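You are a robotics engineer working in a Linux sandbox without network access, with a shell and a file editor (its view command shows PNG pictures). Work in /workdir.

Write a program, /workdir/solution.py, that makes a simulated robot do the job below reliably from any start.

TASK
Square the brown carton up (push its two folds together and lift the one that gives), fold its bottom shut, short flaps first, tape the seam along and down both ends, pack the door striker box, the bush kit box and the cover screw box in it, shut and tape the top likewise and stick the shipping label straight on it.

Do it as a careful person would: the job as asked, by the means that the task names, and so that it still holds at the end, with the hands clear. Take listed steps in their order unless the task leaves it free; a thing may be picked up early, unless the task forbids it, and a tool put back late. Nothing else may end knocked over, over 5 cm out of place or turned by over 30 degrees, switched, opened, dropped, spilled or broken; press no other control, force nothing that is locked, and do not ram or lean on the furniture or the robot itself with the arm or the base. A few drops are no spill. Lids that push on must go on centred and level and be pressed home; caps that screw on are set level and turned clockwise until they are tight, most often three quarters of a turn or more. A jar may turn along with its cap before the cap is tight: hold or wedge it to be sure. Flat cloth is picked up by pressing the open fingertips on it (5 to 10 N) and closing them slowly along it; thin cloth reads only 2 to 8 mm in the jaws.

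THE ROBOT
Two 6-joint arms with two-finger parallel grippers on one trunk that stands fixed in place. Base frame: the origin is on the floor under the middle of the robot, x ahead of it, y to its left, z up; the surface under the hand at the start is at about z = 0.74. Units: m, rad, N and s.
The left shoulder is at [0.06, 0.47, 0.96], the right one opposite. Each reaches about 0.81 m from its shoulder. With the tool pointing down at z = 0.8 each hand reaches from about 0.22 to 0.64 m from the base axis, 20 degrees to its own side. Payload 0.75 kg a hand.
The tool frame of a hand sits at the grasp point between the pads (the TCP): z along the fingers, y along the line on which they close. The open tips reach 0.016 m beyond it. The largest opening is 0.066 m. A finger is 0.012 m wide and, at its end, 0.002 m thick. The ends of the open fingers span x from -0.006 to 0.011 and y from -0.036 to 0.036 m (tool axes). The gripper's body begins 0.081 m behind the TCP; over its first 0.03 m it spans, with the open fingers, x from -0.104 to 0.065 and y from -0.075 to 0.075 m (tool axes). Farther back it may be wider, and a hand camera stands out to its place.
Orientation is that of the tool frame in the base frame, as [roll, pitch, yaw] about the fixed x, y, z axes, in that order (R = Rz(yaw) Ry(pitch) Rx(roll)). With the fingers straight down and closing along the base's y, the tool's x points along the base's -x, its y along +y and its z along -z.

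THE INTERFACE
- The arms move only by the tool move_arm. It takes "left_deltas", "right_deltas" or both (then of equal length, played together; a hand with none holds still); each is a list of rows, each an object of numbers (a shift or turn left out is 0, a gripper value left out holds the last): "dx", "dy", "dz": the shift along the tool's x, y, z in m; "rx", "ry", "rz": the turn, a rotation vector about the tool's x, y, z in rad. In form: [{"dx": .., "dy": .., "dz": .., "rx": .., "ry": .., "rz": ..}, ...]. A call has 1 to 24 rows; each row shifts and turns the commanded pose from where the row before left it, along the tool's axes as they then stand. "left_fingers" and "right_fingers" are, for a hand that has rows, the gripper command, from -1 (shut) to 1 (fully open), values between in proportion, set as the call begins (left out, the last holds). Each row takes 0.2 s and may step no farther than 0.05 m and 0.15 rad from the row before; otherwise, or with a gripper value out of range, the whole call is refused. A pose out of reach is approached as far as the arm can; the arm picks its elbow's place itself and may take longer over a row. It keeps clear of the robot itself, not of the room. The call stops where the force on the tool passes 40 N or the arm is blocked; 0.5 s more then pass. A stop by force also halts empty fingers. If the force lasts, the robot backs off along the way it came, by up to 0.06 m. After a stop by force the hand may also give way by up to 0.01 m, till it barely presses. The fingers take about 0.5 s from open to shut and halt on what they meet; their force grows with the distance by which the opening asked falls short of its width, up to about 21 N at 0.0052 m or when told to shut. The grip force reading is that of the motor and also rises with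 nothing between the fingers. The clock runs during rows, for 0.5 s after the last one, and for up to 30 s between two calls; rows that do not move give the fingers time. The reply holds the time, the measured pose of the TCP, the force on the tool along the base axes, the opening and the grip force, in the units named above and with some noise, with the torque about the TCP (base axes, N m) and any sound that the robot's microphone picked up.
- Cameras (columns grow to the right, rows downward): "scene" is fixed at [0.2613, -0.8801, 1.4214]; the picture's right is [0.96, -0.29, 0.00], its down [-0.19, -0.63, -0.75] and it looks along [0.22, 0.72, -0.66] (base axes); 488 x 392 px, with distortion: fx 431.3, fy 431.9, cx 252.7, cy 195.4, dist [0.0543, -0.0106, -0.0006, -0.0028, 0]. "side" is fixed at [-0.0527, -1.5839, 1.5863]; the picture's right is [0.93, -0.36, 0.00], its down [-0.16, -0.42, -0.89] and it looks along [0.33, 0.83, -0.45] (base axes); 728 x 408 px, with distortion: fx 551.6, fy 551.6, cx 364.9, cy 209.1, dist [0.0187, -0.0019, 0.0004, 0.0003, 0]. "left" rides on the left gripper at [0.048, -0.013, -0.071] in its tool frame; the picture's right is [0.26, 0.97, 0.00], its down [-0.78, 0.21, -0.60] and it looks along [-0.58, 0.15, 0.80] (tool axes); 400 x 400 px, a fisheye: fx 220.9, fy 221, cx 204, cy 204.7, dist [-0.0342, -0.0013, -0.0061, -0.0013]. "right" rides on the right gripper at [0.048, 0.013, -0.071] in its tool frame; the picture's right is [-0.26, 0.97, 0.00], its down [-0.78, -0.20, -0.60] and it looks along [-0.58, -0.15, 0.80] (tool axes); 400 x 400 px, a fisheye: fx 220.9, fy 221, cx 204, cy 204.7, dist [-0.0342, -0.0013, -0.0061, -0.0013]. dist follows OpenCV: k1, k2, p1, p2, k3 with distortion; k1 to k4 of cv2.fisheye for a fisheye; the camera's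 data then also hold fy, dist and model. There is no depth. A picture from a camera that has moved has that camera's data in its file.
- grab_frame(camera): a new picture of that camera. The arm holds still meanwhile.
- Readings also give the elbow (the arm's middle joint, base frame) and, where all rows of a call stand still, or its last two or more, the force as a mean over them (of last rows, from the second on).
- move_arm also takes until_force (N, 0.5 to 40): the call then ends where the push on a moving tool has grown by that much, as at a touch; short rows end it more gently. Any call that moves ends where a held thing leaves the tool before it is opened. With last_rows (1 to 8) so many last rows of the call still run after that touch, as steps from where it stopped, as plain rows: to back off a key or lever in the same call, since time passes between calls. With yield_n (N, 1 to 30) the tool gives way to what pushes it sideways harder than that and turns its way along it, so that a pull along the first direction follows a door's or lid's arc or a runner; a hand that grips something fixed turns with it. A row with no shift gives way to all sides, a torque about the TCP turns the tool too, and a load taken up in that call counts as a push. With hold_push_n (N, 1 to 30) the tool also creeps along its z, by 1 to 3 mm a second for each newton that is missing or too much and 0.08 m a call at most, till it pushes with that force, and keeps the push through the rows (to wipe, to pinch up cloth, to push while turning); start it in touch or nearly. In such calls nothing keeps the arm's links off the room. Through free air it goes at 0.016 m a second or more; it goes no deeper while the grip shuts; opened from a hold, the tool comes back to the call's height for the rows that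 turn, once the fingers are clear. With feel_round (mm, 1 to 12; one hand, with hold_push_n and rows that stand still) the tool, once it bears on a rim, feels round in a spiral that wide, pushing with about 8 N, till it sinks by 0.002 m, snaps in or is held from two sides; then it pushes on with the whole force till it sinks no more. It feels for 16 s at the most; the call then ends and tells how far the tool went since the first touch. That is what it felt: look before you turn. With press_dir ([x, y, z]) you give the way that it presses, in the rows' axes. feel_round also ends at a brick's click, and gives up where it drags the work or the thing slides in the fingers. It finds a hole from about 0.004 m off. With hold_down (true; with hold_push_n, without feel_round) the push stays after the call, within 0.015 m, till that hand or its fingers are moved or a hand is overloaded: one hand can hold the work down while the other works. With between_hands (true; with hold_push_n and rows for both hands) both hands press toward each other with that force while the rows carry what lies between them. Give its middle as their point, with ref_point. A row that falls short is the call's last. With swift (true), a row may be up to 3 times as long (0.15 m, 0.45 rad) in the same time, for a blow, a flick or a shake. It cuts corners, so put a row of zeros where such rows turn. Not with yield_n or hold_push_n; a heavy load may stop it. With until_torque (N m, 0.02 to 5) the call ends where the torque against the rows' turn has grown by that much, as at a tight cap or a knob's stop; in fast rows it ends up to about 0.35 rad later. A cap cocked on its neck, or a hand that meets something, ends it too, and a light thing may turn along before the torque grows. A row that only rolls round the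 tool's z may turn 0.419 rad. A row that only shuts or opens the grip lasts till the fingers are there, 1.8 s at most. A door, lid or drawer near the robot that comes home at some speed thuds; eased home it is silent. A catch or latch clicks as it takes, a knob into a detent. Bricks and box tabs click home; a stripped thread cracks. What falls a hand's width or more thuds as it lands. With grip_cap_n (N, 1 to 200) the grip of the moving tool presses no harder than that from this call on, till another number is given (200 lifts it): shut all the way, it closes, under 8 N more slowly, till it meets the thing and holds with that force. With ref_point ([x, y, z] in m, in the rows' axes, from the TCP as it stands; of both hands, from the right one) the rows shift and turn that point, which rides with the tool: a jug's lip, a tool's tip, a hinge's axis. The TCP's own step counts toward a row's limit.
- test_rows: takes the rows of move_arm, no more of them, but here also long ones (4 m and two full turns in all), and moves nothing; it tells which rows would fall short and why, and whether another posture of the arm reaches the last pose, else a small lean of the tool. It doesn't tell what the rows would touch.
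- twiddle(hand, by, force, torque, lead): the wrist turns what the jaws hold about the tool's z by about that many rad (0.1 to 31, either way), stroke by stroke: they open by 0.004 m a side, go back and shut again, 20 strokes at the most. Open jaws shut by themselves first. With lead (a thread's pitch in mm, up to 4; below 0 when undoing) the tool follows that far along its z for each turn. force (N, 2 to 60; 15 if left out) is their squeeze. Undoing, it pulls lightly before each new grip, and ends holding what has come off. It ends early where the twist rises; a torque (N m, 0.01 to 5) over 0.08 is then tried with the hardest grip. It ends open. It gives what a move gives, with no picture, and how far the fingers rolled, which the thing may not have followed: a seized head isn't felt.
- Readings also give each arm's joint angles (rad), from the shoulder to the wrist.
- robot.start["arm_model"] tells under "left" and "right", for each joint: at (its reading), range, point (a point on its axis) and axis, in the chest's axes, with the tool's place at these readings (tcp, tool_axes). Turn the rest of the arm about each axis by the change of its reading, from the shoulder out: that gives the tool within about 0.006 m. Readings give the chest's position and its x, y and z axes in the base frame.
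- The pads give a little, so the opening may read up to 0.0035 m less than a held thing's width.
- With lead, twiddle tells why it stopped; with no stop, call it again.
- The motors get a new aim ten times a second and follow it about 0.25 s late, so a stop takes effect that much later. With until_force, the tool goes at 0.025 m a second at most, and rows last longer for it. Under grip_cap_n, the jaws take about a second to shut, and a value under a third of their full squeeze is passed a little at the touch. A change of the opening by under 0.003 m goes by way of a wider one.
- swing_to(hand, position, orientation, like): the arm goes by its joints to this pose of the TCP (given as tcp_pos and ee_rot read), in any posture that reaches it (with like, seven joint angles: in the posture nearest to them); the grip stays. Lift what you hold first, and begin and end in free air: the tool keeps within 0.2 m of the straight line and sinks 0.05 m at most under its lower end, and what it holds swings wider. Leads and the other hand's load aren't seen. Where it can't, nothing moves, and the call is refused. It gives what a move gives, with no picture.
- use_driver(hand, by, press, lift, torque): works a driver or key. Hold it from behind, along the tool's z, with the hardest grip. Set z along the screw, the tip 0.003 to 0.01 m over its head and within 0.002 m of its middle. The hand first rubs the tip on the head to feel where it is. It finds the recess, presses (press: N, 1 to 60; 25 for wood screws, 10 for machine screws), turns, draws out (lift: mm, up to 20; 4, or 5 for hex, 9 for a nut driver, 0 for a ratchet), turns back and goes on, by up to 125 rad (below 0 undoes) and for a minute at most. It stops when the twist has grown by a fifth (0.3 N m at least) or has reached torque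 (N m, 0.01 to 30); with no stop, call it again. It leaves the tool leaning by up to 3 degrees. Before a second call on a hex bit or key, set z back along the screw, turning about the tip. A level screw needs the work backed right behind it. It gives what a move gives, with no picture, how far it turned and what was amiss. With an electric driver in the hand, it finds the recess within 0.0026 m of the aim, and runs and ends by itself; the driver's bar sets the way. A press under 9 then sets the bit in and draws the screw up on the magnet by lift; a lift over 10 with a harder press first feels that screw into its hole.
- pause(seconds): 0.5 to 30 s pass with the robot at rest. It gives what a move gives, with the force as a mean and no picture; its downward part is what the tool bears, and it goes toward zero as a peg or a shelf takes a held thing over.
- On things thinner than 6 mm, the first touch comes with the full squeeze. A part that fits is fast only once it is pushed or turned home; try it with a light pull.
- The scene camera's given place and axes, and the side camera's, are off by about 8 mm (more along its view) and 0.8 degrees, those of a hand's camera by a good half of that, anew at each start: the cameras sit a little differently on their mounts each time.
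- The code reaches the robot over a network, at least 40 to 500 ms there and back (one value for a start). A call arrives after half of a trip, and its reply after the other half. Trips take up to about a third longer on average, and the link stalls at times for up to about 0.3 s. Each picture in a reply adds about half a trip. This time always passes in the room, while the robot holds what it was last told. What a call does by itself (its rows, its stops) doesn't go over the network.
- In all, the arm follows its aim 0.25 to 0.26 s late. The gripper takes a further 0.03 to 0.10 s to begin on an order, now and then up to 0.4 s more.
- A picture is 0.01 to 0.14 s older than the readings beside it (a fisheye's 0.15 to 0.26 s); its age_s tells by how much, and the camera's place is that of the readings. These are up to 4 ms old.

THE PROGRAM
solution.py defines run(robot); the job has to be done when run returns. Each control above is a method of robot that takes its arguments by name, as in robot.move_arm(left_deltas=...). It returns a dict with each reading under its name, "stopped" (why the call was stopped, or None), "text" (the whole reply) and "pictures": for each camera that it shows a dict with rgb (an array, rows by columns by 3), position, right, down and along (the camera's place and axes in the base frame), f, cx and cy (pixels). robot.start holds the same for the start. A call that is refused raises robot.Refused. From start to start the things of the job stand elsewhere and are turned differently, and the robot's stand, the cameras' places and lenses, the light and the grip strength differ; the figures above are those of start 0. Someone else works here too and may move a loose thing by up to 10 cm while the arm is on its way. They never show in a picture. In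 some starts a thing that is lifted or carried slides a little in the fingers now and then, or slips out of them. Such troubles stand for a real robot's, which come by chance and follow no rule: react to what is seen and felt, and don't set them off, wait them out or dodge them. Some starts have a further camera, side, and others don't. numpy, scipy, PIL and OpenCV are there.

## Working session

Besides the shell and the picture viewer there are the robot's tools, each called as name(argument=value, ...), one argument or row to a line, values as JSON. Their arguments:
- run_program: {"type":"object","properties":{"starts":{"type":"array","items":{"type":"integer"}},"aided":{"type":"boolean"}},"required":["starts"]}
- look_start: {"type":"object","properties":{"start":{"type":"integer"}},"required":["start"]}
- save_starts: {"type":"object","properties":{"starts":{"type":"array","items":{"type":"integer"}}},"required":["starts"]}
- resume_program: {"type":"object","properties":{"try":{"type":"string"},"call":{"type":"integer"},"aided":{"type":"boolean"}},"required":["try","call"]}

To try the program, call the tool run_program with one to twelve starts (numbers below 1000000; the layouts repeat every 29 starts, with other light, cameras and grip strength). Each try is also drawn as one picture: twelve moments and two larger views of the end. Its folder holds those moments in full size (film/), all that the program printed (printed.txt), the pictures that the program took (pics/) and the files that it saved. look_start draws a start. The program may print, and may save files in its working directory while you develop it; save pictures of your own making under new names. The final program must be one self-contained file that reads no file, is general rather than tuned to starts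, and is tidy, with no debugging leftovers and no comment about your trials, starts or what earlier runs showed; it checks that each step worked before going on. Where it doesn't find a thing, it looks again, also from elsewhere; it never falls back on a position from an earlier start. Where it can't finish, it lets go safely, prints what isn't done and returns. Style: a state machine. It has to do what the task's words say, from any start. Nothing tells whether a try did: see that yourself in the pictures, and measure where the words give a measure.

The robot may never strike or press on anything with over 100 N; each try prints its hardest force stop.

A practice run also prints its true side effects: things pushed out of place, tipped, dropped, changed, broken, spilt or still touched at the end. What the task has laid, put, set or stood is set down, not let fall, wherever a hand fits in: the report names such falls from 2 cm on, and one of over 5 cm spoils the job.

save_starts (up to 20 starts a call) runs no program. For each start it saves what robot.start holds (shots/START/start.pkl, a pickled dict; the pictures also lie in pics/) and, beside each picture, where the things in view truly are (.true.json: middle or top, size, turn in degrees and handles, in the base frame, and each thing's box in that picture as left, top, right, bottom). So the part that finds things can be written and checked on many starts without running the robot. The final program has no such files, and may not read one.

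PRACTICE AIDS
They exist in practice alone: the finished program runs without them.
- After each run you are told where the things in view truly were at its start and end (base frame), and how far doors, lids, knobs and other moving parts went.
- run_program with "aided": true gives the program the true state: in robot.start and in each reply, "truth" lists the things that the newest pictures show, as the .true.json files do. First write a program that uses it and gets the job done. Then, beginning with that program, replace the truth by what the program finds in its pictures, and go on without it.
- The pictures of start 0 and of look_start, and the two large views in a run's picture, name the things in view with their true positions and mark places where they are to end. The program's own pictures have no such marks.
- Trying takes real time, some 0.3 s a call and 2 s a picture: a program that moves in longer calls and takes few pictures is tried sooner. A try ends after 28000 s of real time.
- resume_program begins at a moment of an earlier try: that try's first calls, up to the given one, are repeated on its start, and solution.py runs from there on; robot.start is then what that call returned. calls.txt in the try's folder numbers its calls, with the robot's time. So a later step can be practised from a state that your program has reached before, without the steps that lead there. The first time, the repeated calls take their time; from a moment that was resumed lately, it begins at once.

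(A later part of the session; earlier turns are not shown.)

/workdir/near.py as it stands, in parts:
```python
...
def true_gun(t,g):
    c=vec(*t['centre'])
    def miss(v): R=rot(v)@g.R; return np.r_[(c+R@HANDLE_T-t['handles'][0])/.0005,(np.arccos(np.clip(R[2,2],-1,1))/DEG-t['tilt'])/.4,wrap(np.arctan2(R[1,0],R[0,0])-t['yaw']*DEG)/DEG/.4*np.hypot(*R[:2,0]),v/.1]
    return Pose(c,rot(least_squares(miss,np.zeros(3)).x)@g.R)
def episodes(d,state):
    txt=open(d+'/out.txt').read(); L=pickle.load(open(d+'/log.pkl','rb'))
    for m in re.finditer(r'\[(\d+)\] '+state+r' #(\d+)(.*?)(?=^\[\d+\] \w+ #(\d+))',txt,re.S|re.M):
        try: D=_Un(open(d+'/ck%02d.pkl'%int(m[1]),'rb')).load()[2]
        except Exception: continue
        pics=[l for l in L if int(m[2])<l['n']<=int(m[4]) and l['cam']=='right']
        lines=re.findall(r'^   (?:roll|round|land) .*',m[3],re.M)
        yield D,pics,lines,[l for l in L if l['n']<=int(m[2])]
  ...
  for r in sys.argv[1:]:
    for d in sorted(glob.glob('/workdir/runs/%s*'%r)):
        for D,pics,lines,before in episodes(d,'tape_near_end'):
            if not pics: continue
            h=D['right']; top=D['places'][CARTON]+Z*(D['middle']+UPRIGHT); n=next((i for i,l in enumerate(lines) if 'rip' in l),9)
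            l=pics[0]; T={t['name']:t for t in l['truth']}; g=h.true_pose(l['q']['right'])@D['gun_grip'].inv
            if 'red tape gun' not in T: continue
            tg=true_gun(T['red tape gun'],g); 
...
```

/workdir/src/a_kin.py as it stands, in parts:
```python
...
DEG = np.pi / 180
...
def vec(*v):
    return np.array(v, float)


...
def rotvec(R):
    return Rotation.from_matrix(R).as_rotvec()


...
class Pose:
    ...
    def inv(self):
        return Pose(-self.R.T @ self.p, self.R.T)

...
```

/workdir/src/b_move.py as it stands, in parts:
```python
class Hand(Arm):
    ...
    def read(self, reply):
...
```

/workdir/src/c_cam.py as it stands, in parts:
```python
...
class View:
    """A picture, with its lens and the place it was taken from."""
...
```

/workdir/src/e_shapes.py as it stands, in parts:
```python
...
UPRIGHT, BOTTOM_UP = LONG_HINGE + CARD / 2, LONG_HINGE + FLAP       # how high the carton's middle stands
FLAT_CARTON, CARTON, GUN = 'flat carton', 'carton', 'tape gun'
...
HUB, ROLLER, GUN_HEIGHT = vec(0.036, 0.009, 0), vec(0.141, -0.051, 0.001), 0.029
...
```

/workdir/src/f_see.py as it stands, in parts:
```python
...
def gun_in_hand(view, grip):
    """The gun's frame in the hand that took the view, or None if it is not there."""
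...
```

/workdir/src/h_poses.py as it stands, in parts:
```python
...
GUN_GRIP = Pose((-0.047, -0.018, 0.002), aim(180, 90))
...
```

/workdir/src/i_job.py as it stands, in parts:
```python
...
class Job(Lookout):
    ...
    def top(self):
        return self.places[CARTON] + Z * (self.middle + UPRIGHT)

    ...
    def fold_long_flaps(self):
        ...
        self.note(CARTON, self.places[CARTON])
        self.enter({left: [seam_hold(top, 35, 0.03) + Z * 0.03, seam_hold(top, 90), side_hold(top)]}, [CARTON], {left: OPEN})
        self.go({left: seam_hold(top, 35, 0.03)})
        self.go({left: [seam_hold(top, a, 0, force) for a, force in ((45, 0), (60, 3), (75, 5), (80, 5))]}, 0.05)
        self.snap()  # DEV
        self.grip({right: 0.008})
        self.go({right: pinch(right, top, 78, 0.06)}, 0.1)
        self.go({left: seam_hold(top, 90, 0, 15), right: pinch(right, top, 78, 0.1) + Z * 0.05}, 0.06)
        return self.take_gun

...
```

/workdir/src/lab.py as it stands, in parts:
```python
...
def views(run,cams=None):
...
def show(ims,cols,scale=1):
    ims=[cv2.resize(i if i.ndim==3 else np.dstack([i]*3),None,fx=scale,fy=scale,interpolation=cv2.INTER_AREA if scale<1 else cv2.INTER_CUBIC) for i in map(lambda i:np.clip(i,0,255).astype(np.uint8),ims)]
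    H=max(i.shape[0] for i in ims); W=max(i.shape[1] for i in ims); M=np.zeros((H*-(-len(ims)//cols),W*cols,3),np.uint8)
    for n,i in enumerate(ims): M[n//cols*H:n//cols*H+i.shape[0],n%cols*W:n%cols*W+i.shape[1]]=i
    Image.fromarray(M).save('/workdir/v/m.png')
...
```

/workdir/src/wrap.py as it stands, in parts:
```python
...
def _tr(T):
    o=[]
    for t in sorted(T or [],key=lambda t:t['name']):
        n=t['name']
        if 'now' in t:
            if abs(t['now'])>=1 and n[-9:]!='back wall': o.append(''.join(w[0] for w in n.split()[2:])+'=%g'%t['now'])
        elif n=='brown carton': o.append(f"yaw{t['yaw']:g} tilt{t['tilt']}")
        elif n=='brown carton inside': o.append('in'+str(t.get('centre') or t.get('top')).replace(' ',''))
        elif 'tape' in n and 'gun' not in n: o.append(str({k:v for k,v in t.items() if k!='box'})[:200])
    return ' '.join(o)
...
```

View /workdir/v/m.png

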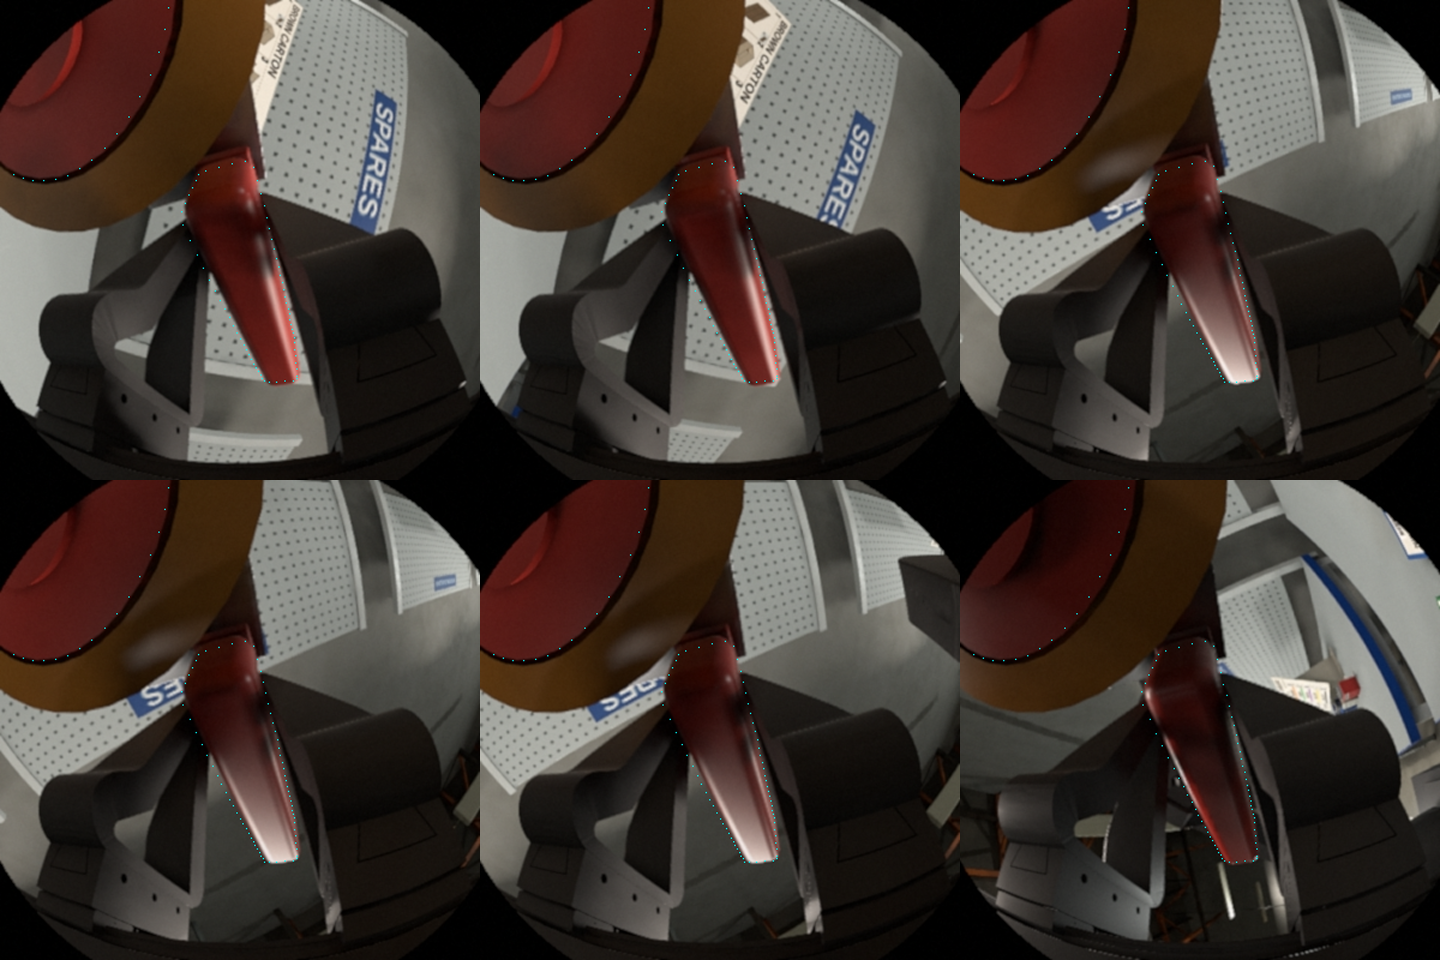

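```bash
cd /workdir; export OMP_NUM_THREADS=1 OPENBLAS_NUM_THREADS=1; cat > near2.py <<'E'
import sys; A=sys.argv[1:]; sys.argv=['x']
exec(open('near.py').read())
_p=print
def print(*a,**k): pass
rows=[]
for r in A:
  for d in sorted(glob.glob('/workdir/runs/%s*'%r)):
    for D,pics,lines,before in episodes(d,'tape_near_end'):
        if not pics: continue
        h=D['right']; top=D['places'][CARTON]+Z*(D['middle']+UPRIGHT); n=next((i for i,l in enumerate(lines) if 'rip' in l),9)
        l=[l for l in before if l['cam']=='right'][-2]; T={t['name']:t for t in l['truth']}; h.q=l['q']['right']; H=h.at; g=H@D['gun_grip'].inv
        ins=[t for b in before if b['state']=='take_gun' for t in b['truth'] if t['name']=='brown carton inside']
        tg=true_gun(T['red tape gun'],g); v=View(l['pic'],h); ga=H@gun_in_hand(v,GUN_GRIP)
        off=top.inv(vec(*(ins[-1].get('centre') or ins[-1]['top'])))[0] if ins else np.nan
        e=lambda g:np.r_[(top.R.T@(tg(ROLLER)-g(ROLLER)))*1e3-(off*1e3,0,0),rotvec((g.inv@tg).R)/DEG]
        b=(GUN_GRIP@H.inv@ga)
        rows.append(np.r_[e(g),e(ga)]); _p(d[-11:].replace('start',''),n,'now',e(g).round(),'abs',e(ga).round(),'seen',((b(GUN_GRIP.p)-GUN_GRIP.p)*1e3).round(),(rotvec(b.R)/DEG).round(1))
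rows=np.array(rows); rows=rows[np.abs(rows[:,0])<30]; _p(rows.mean(0).round(1),rows.std(0).round(1))
E
python3 near2.py 086 096 2>&1 | sed 's/  */ /g; s/\. / /g; s/\.\]/]/g'; ./pv.py 096_76 4 0.9 271-274 611-614 713-716;  sed -n 140,200p src/a_kin.py
```

```text
086_31 0 now [ 4 4 4 0 -1 -0] abs [ 3 3 1 2 -1 -0] seen [-1 -2 2] [-1.7 0 -0 ]
086_35 0 now [ 2 3 4 -0 -1 -0] abs [ 3 2 3 1 -0 -0] seen [ 0 -1 -0] [-0.6 -0.5 -0 ]
086_36 0 now [ 9 3 -0 2 0 0] abs [ 0 4 1 -1 -1 0] seen [-1 -0 -1] [0.4 0 0.3]
086_38 0 now [ 2 -5 4 0 0 0] abs [ 5 -6 2 2 1 0] seen [-0 -2 2] [-1.4 -0.4 0.1]
086_44 0 now [-1 -6 1 -1 0 0] abs [ 0 -7 2 0 1 0] seen [ 1 -1 0] [-0.1 -0.6 0.5]
086_45 0 now [10 -4 -1 9 1 1] abs [ 2 -3 1 0 0 0] seen [ 1 -1 1] [ 0.3 -0.6 0.4]
086_46 2 now [ 5 -1 -1 0 0 1] abs [ 4 -1 -1 -0 0 1] seen [ 1 -2 1] [ 0.2 -0.9 0.2]
086_49 2 now [ 6 -2 -1 3 1 1] abs [-1 -2 2 0 0 0] seen [-0 -1 -2] [ 0.4 -0.8 0.9]
086_56 0 now [ 7 -2 -0 3 1 1] abs [ 1 -2 2 -0 -0 0] seen [ 0 -1 -2] [ 0.4 -0.3 0.6]
096_66 0 now [ 7 -1 -2 3 1 1] abs [-1 -1 1 -2 -0 0] seen [ 5 -0 -1] [ 1.3 -0.4 1.2]
096_66 9 now [ 3 -2 -2 4 0 1] abs [-3 -1 0 -1 -0 0] seen [ 1 -1 -2] [ 1.8 -1.2 0.6]
096_66 2 now [ 5 -2 -1 3 1 1] abs [-1 -1 1 -1 -0 0] seen [ 1 -1 -1] [2 0.1 1 ]
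096_66 0 now [-1 -2 -3 0 0 1] abs [-9 1 2 -1 -1 -0] seen [2 0 2] [0.9 0.3 0.9]
096_68 3 now [ 2 -4 2 2 0 1] abs [-2 -5 2 1 -0 0] seen [-1 -2 -0] [0.6 0.4 0.4]
096_68 0 now [ 3 -4 1 2 0 1] abs [-1 -5 2 1 -0 0] seen [ 2 -2 0] [-0 -0.4 0.6]
096_68 0 now [ 3 -4 2 1 0 1] abs [-2 -5 2 0 -0 0] seen [ 2 -2 0] [0 0.3 0.7]
096_69 2 now [11 -3 -1 5 1 1] abs [ 4 -3 1 -1 1 0] seen [ 1 -1 -1] [ 1.1 -0.9 0.3]
096_69 0 now [ 8 -3 -2 7 1 1] abs [ 1 -2 1 1 0 0] seen [ 1 -1 -1] [ 0.1 -1 1 ]
096_72 0 now [ 8 1 -2 2 0 1] abs [ 3 2 1 0 -0 0] seen [ 2 -1 0] [ 0.3 -0.3 0.6]
096_72 0 now [14 2 2 2 -0 -0] abs [ 8 2 4 -0 -1 -0] seen [ 1 -0 1] [-0.5 0.5 0.6]
096_76 6 now [14 -3 -2 4 2 1] abs [ 3 -2 0 -0 1 0] seen [ 1 -1 -1] [ 0.5 -1.2 0.2]
096_76 3 now [11 -3 -1 3 1 1] abs [ 1 -2 2 -1 0 -0] seen [ 1 -1 -2] [ 1.2 -0.6 0.4]
096_76 9 now [ 7 -2 1 4 2 -0] abs [-5 -2 1 0 -0 -0] seen [ 1 -1 1] [-0.3 -0.5 -0.1]
096_76 9 now [ 5 -3 -2 4 1 1] abs [-5 -2 1 -1 -0 0] seen [ 2 -1 -0] [ 0.8 -0.3 0.7]
096_77 2 now [ 7 5 3 1 -0 -1] abs [ 2 5 3 -0 -0 -0] seen [-0 -0 0] [-0.2 -0.2 -0 ]
096_81 0 now [ 6 3 -2 0 -0 1] abs [ 3 4 -0 0 -1 1] seen [ 0 -1 0] [ 0.4 -1 0.5]
096_81 0 now [ 7 4 -1 1 0 1] abs [ 2 5 2 1 -1 -0] seen [ 1 -1 1] [ 0 -0.8 0.6]
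096_83 0 now [10 3 1 3 1 0] abs [4 3 1 1 0 0] seen [ 0 -1 -0] [-0.4 -0.7 0.1]
096_83 3 now [11 2 1 2 0 1] abs [ 4 3 2 -0 -1 -0] seen [-1 -1 0] [ 0.4 -1.1 0.5]
096_86 0 now [ 7 1 2 0 -0 0] abs [ 4 1 2 0 -0 -0] seen [-1 -2 1] [-0.4 -1.2 0.5]
096_86 3 now [ 6 0 0 -0 -0 1] abs [ 3 0 1 -0 -0 -0] seen [ 1 -2 0] [ 0.2 -1.4 0.6]
[ 6.4 -0.8 0.1 2.3 0.4 0.6 1 -0.4 1.4 -0 -0.2 0.1] [3.8 3 2 2.2 0.6 0.5 3.5 3.2 0.9 0.8 0.5 0.3]
LENS = {LEFT: Pose((0.048, -0.0128, -0.0705), rot([-0.5438, -0.4187, 1.2638])),
        RIGHT: Pose((0.048, 0.0128, -0.0705), rot([-0.4482, -0.5825, 1.7582]))}


class Arm:
    """Kinematics of one arm. `errors` holds 6 joint zeros, the shift (3) and lean (2) of its
    foot and the shift (3) and lean (2) of its camera; with them, poses are true ones."""

    def __init__(self, side):
        self.side = side
        self.sign = 1.0 if side == RIGHT else -1.0
        self.shoulder = vec(0.06, -0.47 * self.sign, 0.96)
        self.stride = np.full(6, 0.3)
        self.set_errors(np.zeros(16))

    def set_errors(self, e):
        self.errors = e.copy()
        self.zeros = e[:6].copy()
        self.foot = put(self.shoulder, self.shoulder + e[6:9], rx(e[9]) @ ry(e[10]))
        self.lens = Pose(LENS[self.side].p + e[11:14], rx(e[14]) @ ry(e[15]) @ LENS[self.side].R)

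    def chain(self, q):
        """Elbow, wrist, the six joint axes and the tool, as the motors reckon them."""
        base = rz(self.sign * q[0])
        elbow = self.shoulder + base @ ry(q[1] + ELBOW_SET)[:, 2] * UPPER_ARM
        fore = base @ ry(q[1] + q[2]) @ rz(self.sign * q[3])
        wrist = elbow + fore[:, 2] * FOREARM
        R = fore @ ry(q[4]) @ rz(self.sign * q[5])
        s = self.sign
        joints = np.array([s * Z, base[:, 1], base[:, 1], s * fore[:, 2], fore[:, 1], s * R[:, 2]])
        return elbow, wrist, joints, Pose(wrist + R[:, 2] * HAND, R)

    def read_pose(self, q):
        return self.chain(q)[3]

    def true_pose(self, q):
        return self.foot @ self.read_pose(q + self.zeros)

    def jacobian(self, q, point=(0, 0, 0)):
        elbow, wrist, joints, tool = self.chain(q)
        pivots = np.array([self.shoulder, self.shoulder, elbow, wrist, wrist, wrist])
        return np.vstack([np.cross(joints, tool(point) - pivots).T, joints.T])

    def postures(self, pose):
        """Both wrist postures for a pose as the motors reckon it."""
        d = pose.p - pose.R[:, 2] * HAND - self.shoulder
        c = (d @ d - UPPER_ARM ** 2 - FOREARM ** 2) / (2 * UPPER_ARM * FOREARM)
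        if abs(c) > 1:
            return []
        bend, heading = np.arccos(c), np.arctan2(d[1], d[0])
        lean = np.arctan2(np.hypot(d[0], d[1]), d[2]) - np.arctan2(FOREARM * np.sin(bend), UPPER_ARM + FOREARM * c)
        M, s = (rz(heading) @ ry(lean + bend)).T @ pose.R, self.sign
        return [vec(s * heading, lean - ELBOW_SET, bend + ELBOW_SET, s * np.arctan2(k * M[1, 2], k * M[0, 2]),
                    k * np.arccos(np.clip(M[2, 2], -1, 1)), s * np.arctan2(k * M[2, 1], -k * M[2, 0]))
                for k in (1, -1)]

    def solutions(self, pose):
        """Joint readings that give a true pose, clear of the joints' ends and of full stretch."""
        found = [q - self.zeros for q in self.postures(self.foot.inv @ pose)]
        return [q for q in found if (q > JOINT_MIN).all() and (q < JOINT_MAX).all()]
```

View /workdir/v/m.png

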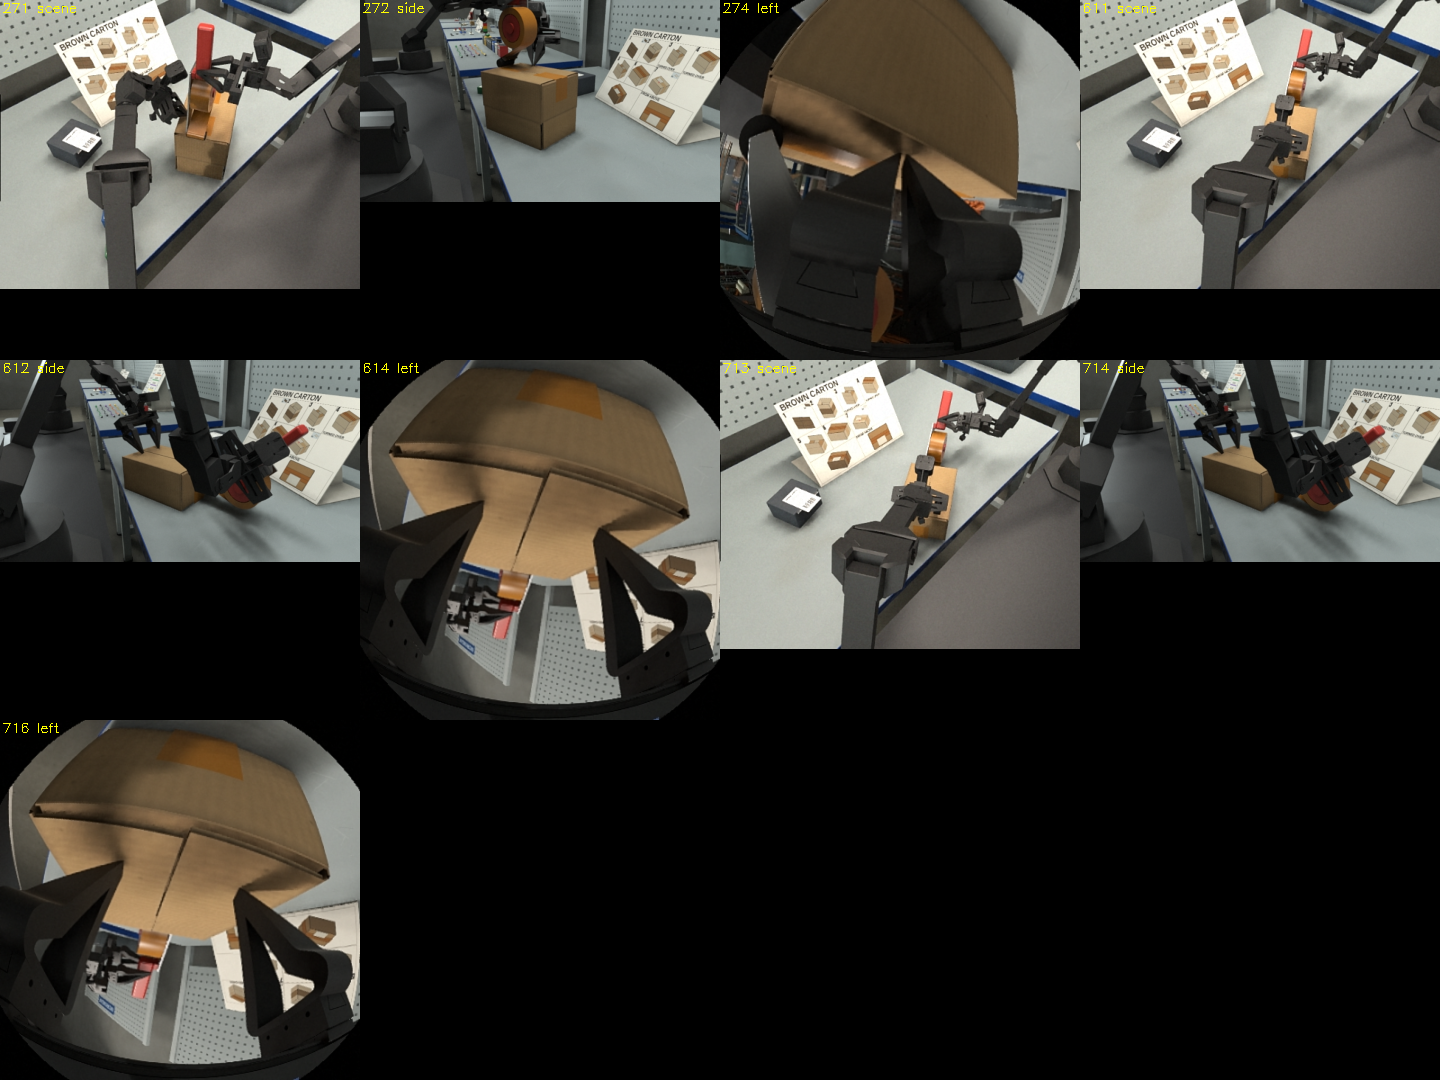

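```bash
cd /workdir; export OMP_NUM_THREADS=1 OPENBLAS_NUM_THREADS=1; sed -n 200,250p src/a_kin.py; grep "in hand" runs/096_start{66,76,68}/out.txt | cut -c15-| tr -s ' ' | tr '\n' ';'; grep -A14 "heard: thud" runs/096_start72/out.txt | cut -c1-200;  grep -B6 "heard: thud" runs/096_start72/out.txt | cut -c1-200; grep "^\[\|fallen" runs/096_start72/out.txt | sed -n 17,50p
```

```text
    def stretch(self, pose):
        """The share of the arm's length that a pose takes."""
        return norm(pose(-Z * HAND) - self.foot(self.shoulder)) / (UPPER_ARM + FOREARM)

    def heading(self, point):
        """The direction from the shoulder to a point, in degrees."""
        return np.arctan2(*(point - self.shoulder)[1::-1]) / DEG

    def solve(self, pose, near=vec(0, 0, 1.5, 0, 1.5, 0)):
        return min(self.solutions(pose), key=lambda q: np.abs(q - near).sum(), default=None)

    def follow(self, pose, last, point):
        """The joints one step on from `last`. Where they cannot give the whole pose, the tool's `point`
        keeps its place and the tool leans."""
        q = self.solve(pose, last)
        if q is not None and (np.abs(q - last) < self.stride).all():
            return q
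        if self.stretch(pose) > 1.06:
            return None

        def miss(q):
            at = self.true_pose(q)
            return np.r_[(at(point) - pose(point)) * 100, rotvec(at.R.T @ pose.R), (q - last) * 0.1]

        last = np.clip(last, JOINT_MIN + 1e-6, JOINT_MAX - 1e-6)
        bounds = np.maximum(JOINT_MIN, last - self.stride), np.minimum(JOINT_MAX, last + self.stride)
        fit = least_squares(miss, last, bounds=bounds, max_nfev=30)
        return fit.x if norm(fit.fun[:3]) < 0.2 and norm(fit.fun[3:6]) < 0.3 else None

    def rehearse(self, start, poses, point=TIP):
        """The joints along a path that is begun in the posture `start` and how far the tool leans, or None."""
        track, lean = [start], 0.0
        for a, b in zip(poses, poses[1:]):
            far, turn = a.apart(b)
            count = int(max(far / 0.025, turn / 0.12)) + 1
            for k in range(count):
                pose = a.toward(b, (k + 1) / count)
                track.append(self.follow(pose, track[-1], point))
                if track[-1] is None:
                    return None
                lean = max(lean, self.true_pose(track[-1]).apart(pose)[1])
        return np.array(track), lean

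    def sag(self, q, load):
        """How far the joints yield to the arm's weight and to a load (kg, its middle in tool axes)."""
        torque = -9.8 * (0.9 * self.jacobian(q, (0, 0, -0.11))[2] + load[0] * self.jacobian(q, load[1])[2])
        forearm = 1.33 * np.sin(q[1] + q[2])
        return GIVE * (torque + vec(0, forearm + 3.97 * np.sin(q[1] + ELBOW_SET), forearm, 0, 0, 0))

66/out.txt: in hand 0.78 [ 1.3 0.7 -2. 5.1 1.1 0.9];66/out.txt: in hand 0.93 [ 4.8 -0.4 -1.4 1.3 -0.4 1.2];66/out.txt: in hand 0.88 [ 4.6 -0.4 -0.2 -1.6 -0.3 0.9];66/out.txt: in hand 0.54 [ 1.2 -0.1 -1.8 -2.9 -0.9 -0.2];66/out.txt: in hand 0.8 [ 2. -0.6 -1. 0.1 -2.6 -0.2];66/out.txt: in hand 0.72 [ 1.2 0.4 -1.3 5.4 0.3 0.5];66/out.txt: in hand 0.83 [ 1.4 -0.5 -2. 1.8 -1.2 0.6];66/out.txt: in hand 0.86 [ 1.5 -1. -1.3 0.2 -2.3 1.7];66/out.txt: in hand 0.81 [ 0.7 0. -1. 4.4 0.7 0.8];66/out.txt: in hand 0.88 [ 1.3 -0.8 -0.8 2. 0.1 1. ];66/out.txt: in hand 0.9 [ 1.2 -0.7 0. -1. 0.6 0.9];66/out.txt: in hand 0.74 [ 0.8 -0.4 -0.4 -1. -0.1 0.3];66/out.txt: in hand 0.91 [ 2.2 -0.3 -1.6 1.4 -0.4 0.3];66/out.txt: in hand 0.78 [1.4 1. 2. 0.9 1.4 1.3];66/out.txt: in hand 0.95 [1.8 0. 2.4 0.9 0.3 0.9];66/out.txt: in hand 0.88 [ 1.7 0.5 1.7 -3.3 1.2 1.2];66/out.txt: in hand 0.64 [ 1.9 0.1 3.5 -0.4 0.2 0.5];66/out.txt: in hand 0.91 [3.3 0.2 2.4 0.5 0.6 0.5];76/out.txt: in hand 0.8 [-0.3 0.3 -2.8 4.1 1.6 0.9];76/out.txt: in hand 0.97 [ 1.1 -1.2 -1.1 0.5 -1.2 0.2];76/out.txt: in hand 0.85 [ 1. -1.3 0.5 -1.4 -1.4 0.4];76/out.txt: in hand 0.96 [ 0.9 -0.9 -1.3 0.7 -1.7 0.3];76/out.txt: in hand 0.83 [-0.2 0.3 -2.9 3.9 1.5 0.9];76/out.txt: in hand 0.93 [ 0.7 -1.2 -1.5 1.2 -0.6 0.4];76/out.txt: in hand 0.87 [ 0.4 -1.3 -0. -1.3 -0.9 0.3];76/out.txt: in hand 0.76 [-0. -0.9 -0.5 -0.9 -0.9 -0.1];76/out.txt: in hand 0.97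 [ 0.9 -1. -1.7 0.6 -1.3 -0.7];76/out.txt: in hand 0.77 [-0.8 0.7 -1.2 3.9 1.8 -0. ];76/out.txt: in hand 1.0 [ 0.7 -0.8 0.9 -0.3 -0.5 -0.1];76/out.txt: in hand 0.88 [ 2.4 -1. 0.5 0.1 -2.7 3.5];76/out.txt: in hand 0.81 [ 1.2 0.4 -1.5 5.3 1.2 0.9];76/out.txt: in hand 0.97 [ 1.9 -1. -0.3 0.8 -0.3 0.7];76/out.txt: in hand 0.67 [ 1. -1.2 -0.1 1.4 -3.5 3.9];68/out.txt: in hand 0.9 [-1.2 -1.7 0.1 0.9 0.5 0.3];68/out.txt: in hand 1.0 [-0.5 -2.3 -0.3 0.6 0.4 0.4];68/out.txt: in hand 0.86 [ 1.6 -2.2 1. -1.4 1.2 0.5];68/out.txt: in hand 0.8 [ 1.7 -1.5 0.2 0.1 1.1 -0.1];68/out.txt: in hand 0.68 [ 2.4 -1.3 0.9 3.1 0.6 -5.8];68/out.txt: in hand 0.95 [ 4.4 -2.2 0.3 0.2 2.4 0.3];68/out.txt: in hand 0.88 [ 1.8 -1.6 0.8 0.9 0.3 0.6];68/out.txt: in hand 1.0 [ 1.8 -1.9 0. -0. -0.4 0.6];68/out.txt: in hand 0.86 [ 4.7 -1.9 0.7 -2.1 1.3 0.5];68/out.txt: in hand 0.79 [ 4.4 -1.5 0.6 -0.5 0.4 -0.1];68/out.txt: in hand 0.81 [ 0.1 -1.9 0. -1.1 0. 0.2];68/out.txt: in hand 0.94 [ 2.3 -1.5 0.4 0.9 0.8 0.5];68/out.txt: in hand 0.99 [ 2.4 -1.9 0.2 0. 0.3 0.7];68/out.txt: in hand 0.61 [ 0.1 -2.1 1. -1.4 2.2 0.6];68/out.txt: in hand 0.81 [ 5.3 -1.5 0.5 0.1 -0.9 -0.1];68/out.txt: in hand 0.67 [ 5.2 -1.6 1.3 2.4 -1.6 -6. ];68/out.txt: in hand 0.8 [ 1.4 -1.8 -0.3 -1. -0. 0.3];  #353 L680 r(475,-552,850)e(23,43,72)F(-1,0,-4)g0.0 heard: thud stopped in row 13 (right hand): the held thing left the tool; the commanded pose is now the measured one
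lay_gun_down: a move was stopped: stopped in row 13 (right hand): the held thing left the tool; the commanded pose is now the measured one
   at Trouble [('lay_gun_down', 680), ('go', -1132)]
  #359 T yaw-59 tilt90 bbf=90.3 fbf=90.2 in[0.378,-0.087,0.911] lbf=90 lw=88 rbf=90 rw=88
[19] trouble #359
[20] recover #359 t622 r729
[21] right_gun #363 t628 r733
   fallen 0 0.63 [0.3] [ 529. -371.  121.]
   fallen 1 0.6 [0.3] [ 608. -398.  -37.]
   fallen 2 0.68 [0.46] [ 530. -376.  132.]
   fallen 3 0.64 [0.38] [ 527. -368.  -36.]
   fallen 4 0.64 [0.33] [ 530. -373.  135.]
   fallen 0 0.61 [0.36] [ 526. -369.  127.]
   fallen 1 0.6 [0.29] [ 560. -430.  157.]
   fallen 2 0.68 [0.47] [ 530. -376.  132.]
[17] cut_tape #344 t600 r692
  #345 L603 r(268,91,1042)e(0,0,-12)F(0,10,-6)g21.8 l(416,-30,931)e(1,1,6)F(4,-3,18)g2.9 heard: snap
   roll    (-2,121,-56) true(-3,125,-56) rot(2,-1,-2) F(5,9,-6) g21.8  rip rip snap
   roll    (-3,134,-48) true(-2,139,-48) rot(3,0,-2) F(-4,-5,-3) g21.8  rip rip snap
[18] lay_gun_down #348 t605 r702
   in hand 0.92 [ 2.2 -0.4 -0.9 -0.3 -0.  -0.4]
  #353 L680 r(475,-552,850)e(23,43,72)F(-1,0,-4)g0.0 heard: thud stopped in row 13 (right hand): the held thing left the tool; the commanded pose is now the measured one
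[17] cut_tape #344 t600 r692
[18] lay_gun_down #348 t605 r702
[19] trouble #359
[20] recover #359 t622 r729
[21] right_gun #363 t628 r733
   fallen 0 0.63 [0.3] [ 529. -371.  121.]
   fallen 1 0.6 [0.3] [ 608. -398.  -37.]
   fallen 2 0.68 [0.46] [ 530. -376.  132.]
   fallen 3 0.64 [0.38] [ 527. -368.  -36.]
   fallen 4 0.64 [0.33] [ 530. -373.  135.]
   fallen 0 0.61 [0.36] [ 526. -369.  127.]
   fallen 1 0.6 [0.29] [ 560. -430.  157.]
   fallen 2 0.68 [0.47] [ 530. -376.  132.]
   fallen 3 0.71 [0.51] [ 508. -368.  116.]
   fallen 4 0.68 [0.34] [ 531. -372.  136.]
   fallen 0 0.49 [0.24] [ 538. -429.  -70.]
   fallen 1 0.52 [0.37] [ 544. -422.  -53.]
   fallen 2 0.65 [0.49] [ 516. -421.  -72.]
   fallen 3 0.68 [0.58] [ 519. -429.  -73.]
   fallen 4 0.65 [0.47] [ 515. -420.  -73.]
   fallen 0 0.56 [0.35] [ 554. -351.  152.]
   fallen 1 0.51 [0.35] [ 565. -348.  176.]
   fallen 2 0.61 [0.42] [ 532. -354.  176.]
   fallen 3 0.7 [0.49] [ 520. -363.  136.]
   fallen 4 0.62 [0.4] [ 526. -352.  178.]
   fallen 0 0.64 [0.34] [ 544. -366.  127.]
   fallen 1 0.6 [0.31] [ 584. -337.  -28.]
   fallen 2 0.63 [0.41] [ 538. -369.  142.]
   fallen 3 0.7 [0.4] [ 619. -448.  -22.]
   fallen 4 0.61 [0.31] [ 542. -371.  161.]
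   fallen 0 0.63 [0.34] [ 544. -365.  128.]
   fallen 1 0.61 [0.31] [ 584. -337.  -28.]
   fallen 2 0.65 [0.41] [ 538. -370.  143.]
   fallen 3 0.74 [0.4] [ 514. -366.  126.]
```

```bash
cd /workdir; export OMP_NUM_THREADS=1 OPENBLAS_NUM_THREADS=1; grep "^\[" runs/096_start72/out.txt | sed -n 21,34p | tr '\n' ' '; python3 - <<'E'
exec(open('src/lab.py').read())
V=[v for v in views('096_72') if 354<=v.n<=620]
last=None; ims=[]
for v in V:
    t=v.truth.get('red tape gun')
    if t:
        k=(t['centre'],t['yaw'],t['tilt'],t['handles'])
        if k!=last: print(v.n,v.cam,k)
        last=k
print([(v.n,v.cam[0]) for v in V[:16]])
show([v.rgb for v in V if v.cam=='right'][1:7],3,1.1)
E
```

```text
[21] right_gun #363 t628 r733 [22] trouble #458 [23] recover #458 t770 r936 [24] right_gun #462 t775 r941 [25] trouble #555 [26] recover #555 t912 r1140 [27] right_gun #559 t917 r1145 [28] right_gun #575 t951 r1193 [29] right_gun #588 t977 r1230 [30] right_gun #603 t1013 r1277 [31] check_tape #608 t1020 r1290 [32] turn_over #623 t1040 r1310 [33] pack #636 t1076 r1348 [34] pack #670 t1136 r1403 354 scene ([0.501, -0.356, 0.827], 101.0, 90, [[0.511, -0.404, 0.908]])
573 scene ([0.429, -0.613, 0.818], -174.0, 134, [[0.509, -0.618, 0.868]])
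586 scene ([0.424, -0.514, 0.768], 46.0, 177, [[0.346, -0.569, 0.762]])
601 scene ([0.41, -0.476, 0.773], 46.0, 6, [[0.358, -0.555, 0.763]])
613 left ([0.408, -0.478, 0.769], 46.0, 0, [[0.356, -0.557, 0.769]])
[(354, 's'), (355, 's'), (357, 'l'), (359, 'r'), (367, 's'), (370, 'r'), (373, 'r'), (376, 'r'), (379, 'r'), (380, 's'), (383, 'r'), (386, 'r'), (389, 'r'), (392, 'r'), (395, 'r'), (398, 'r')]
```

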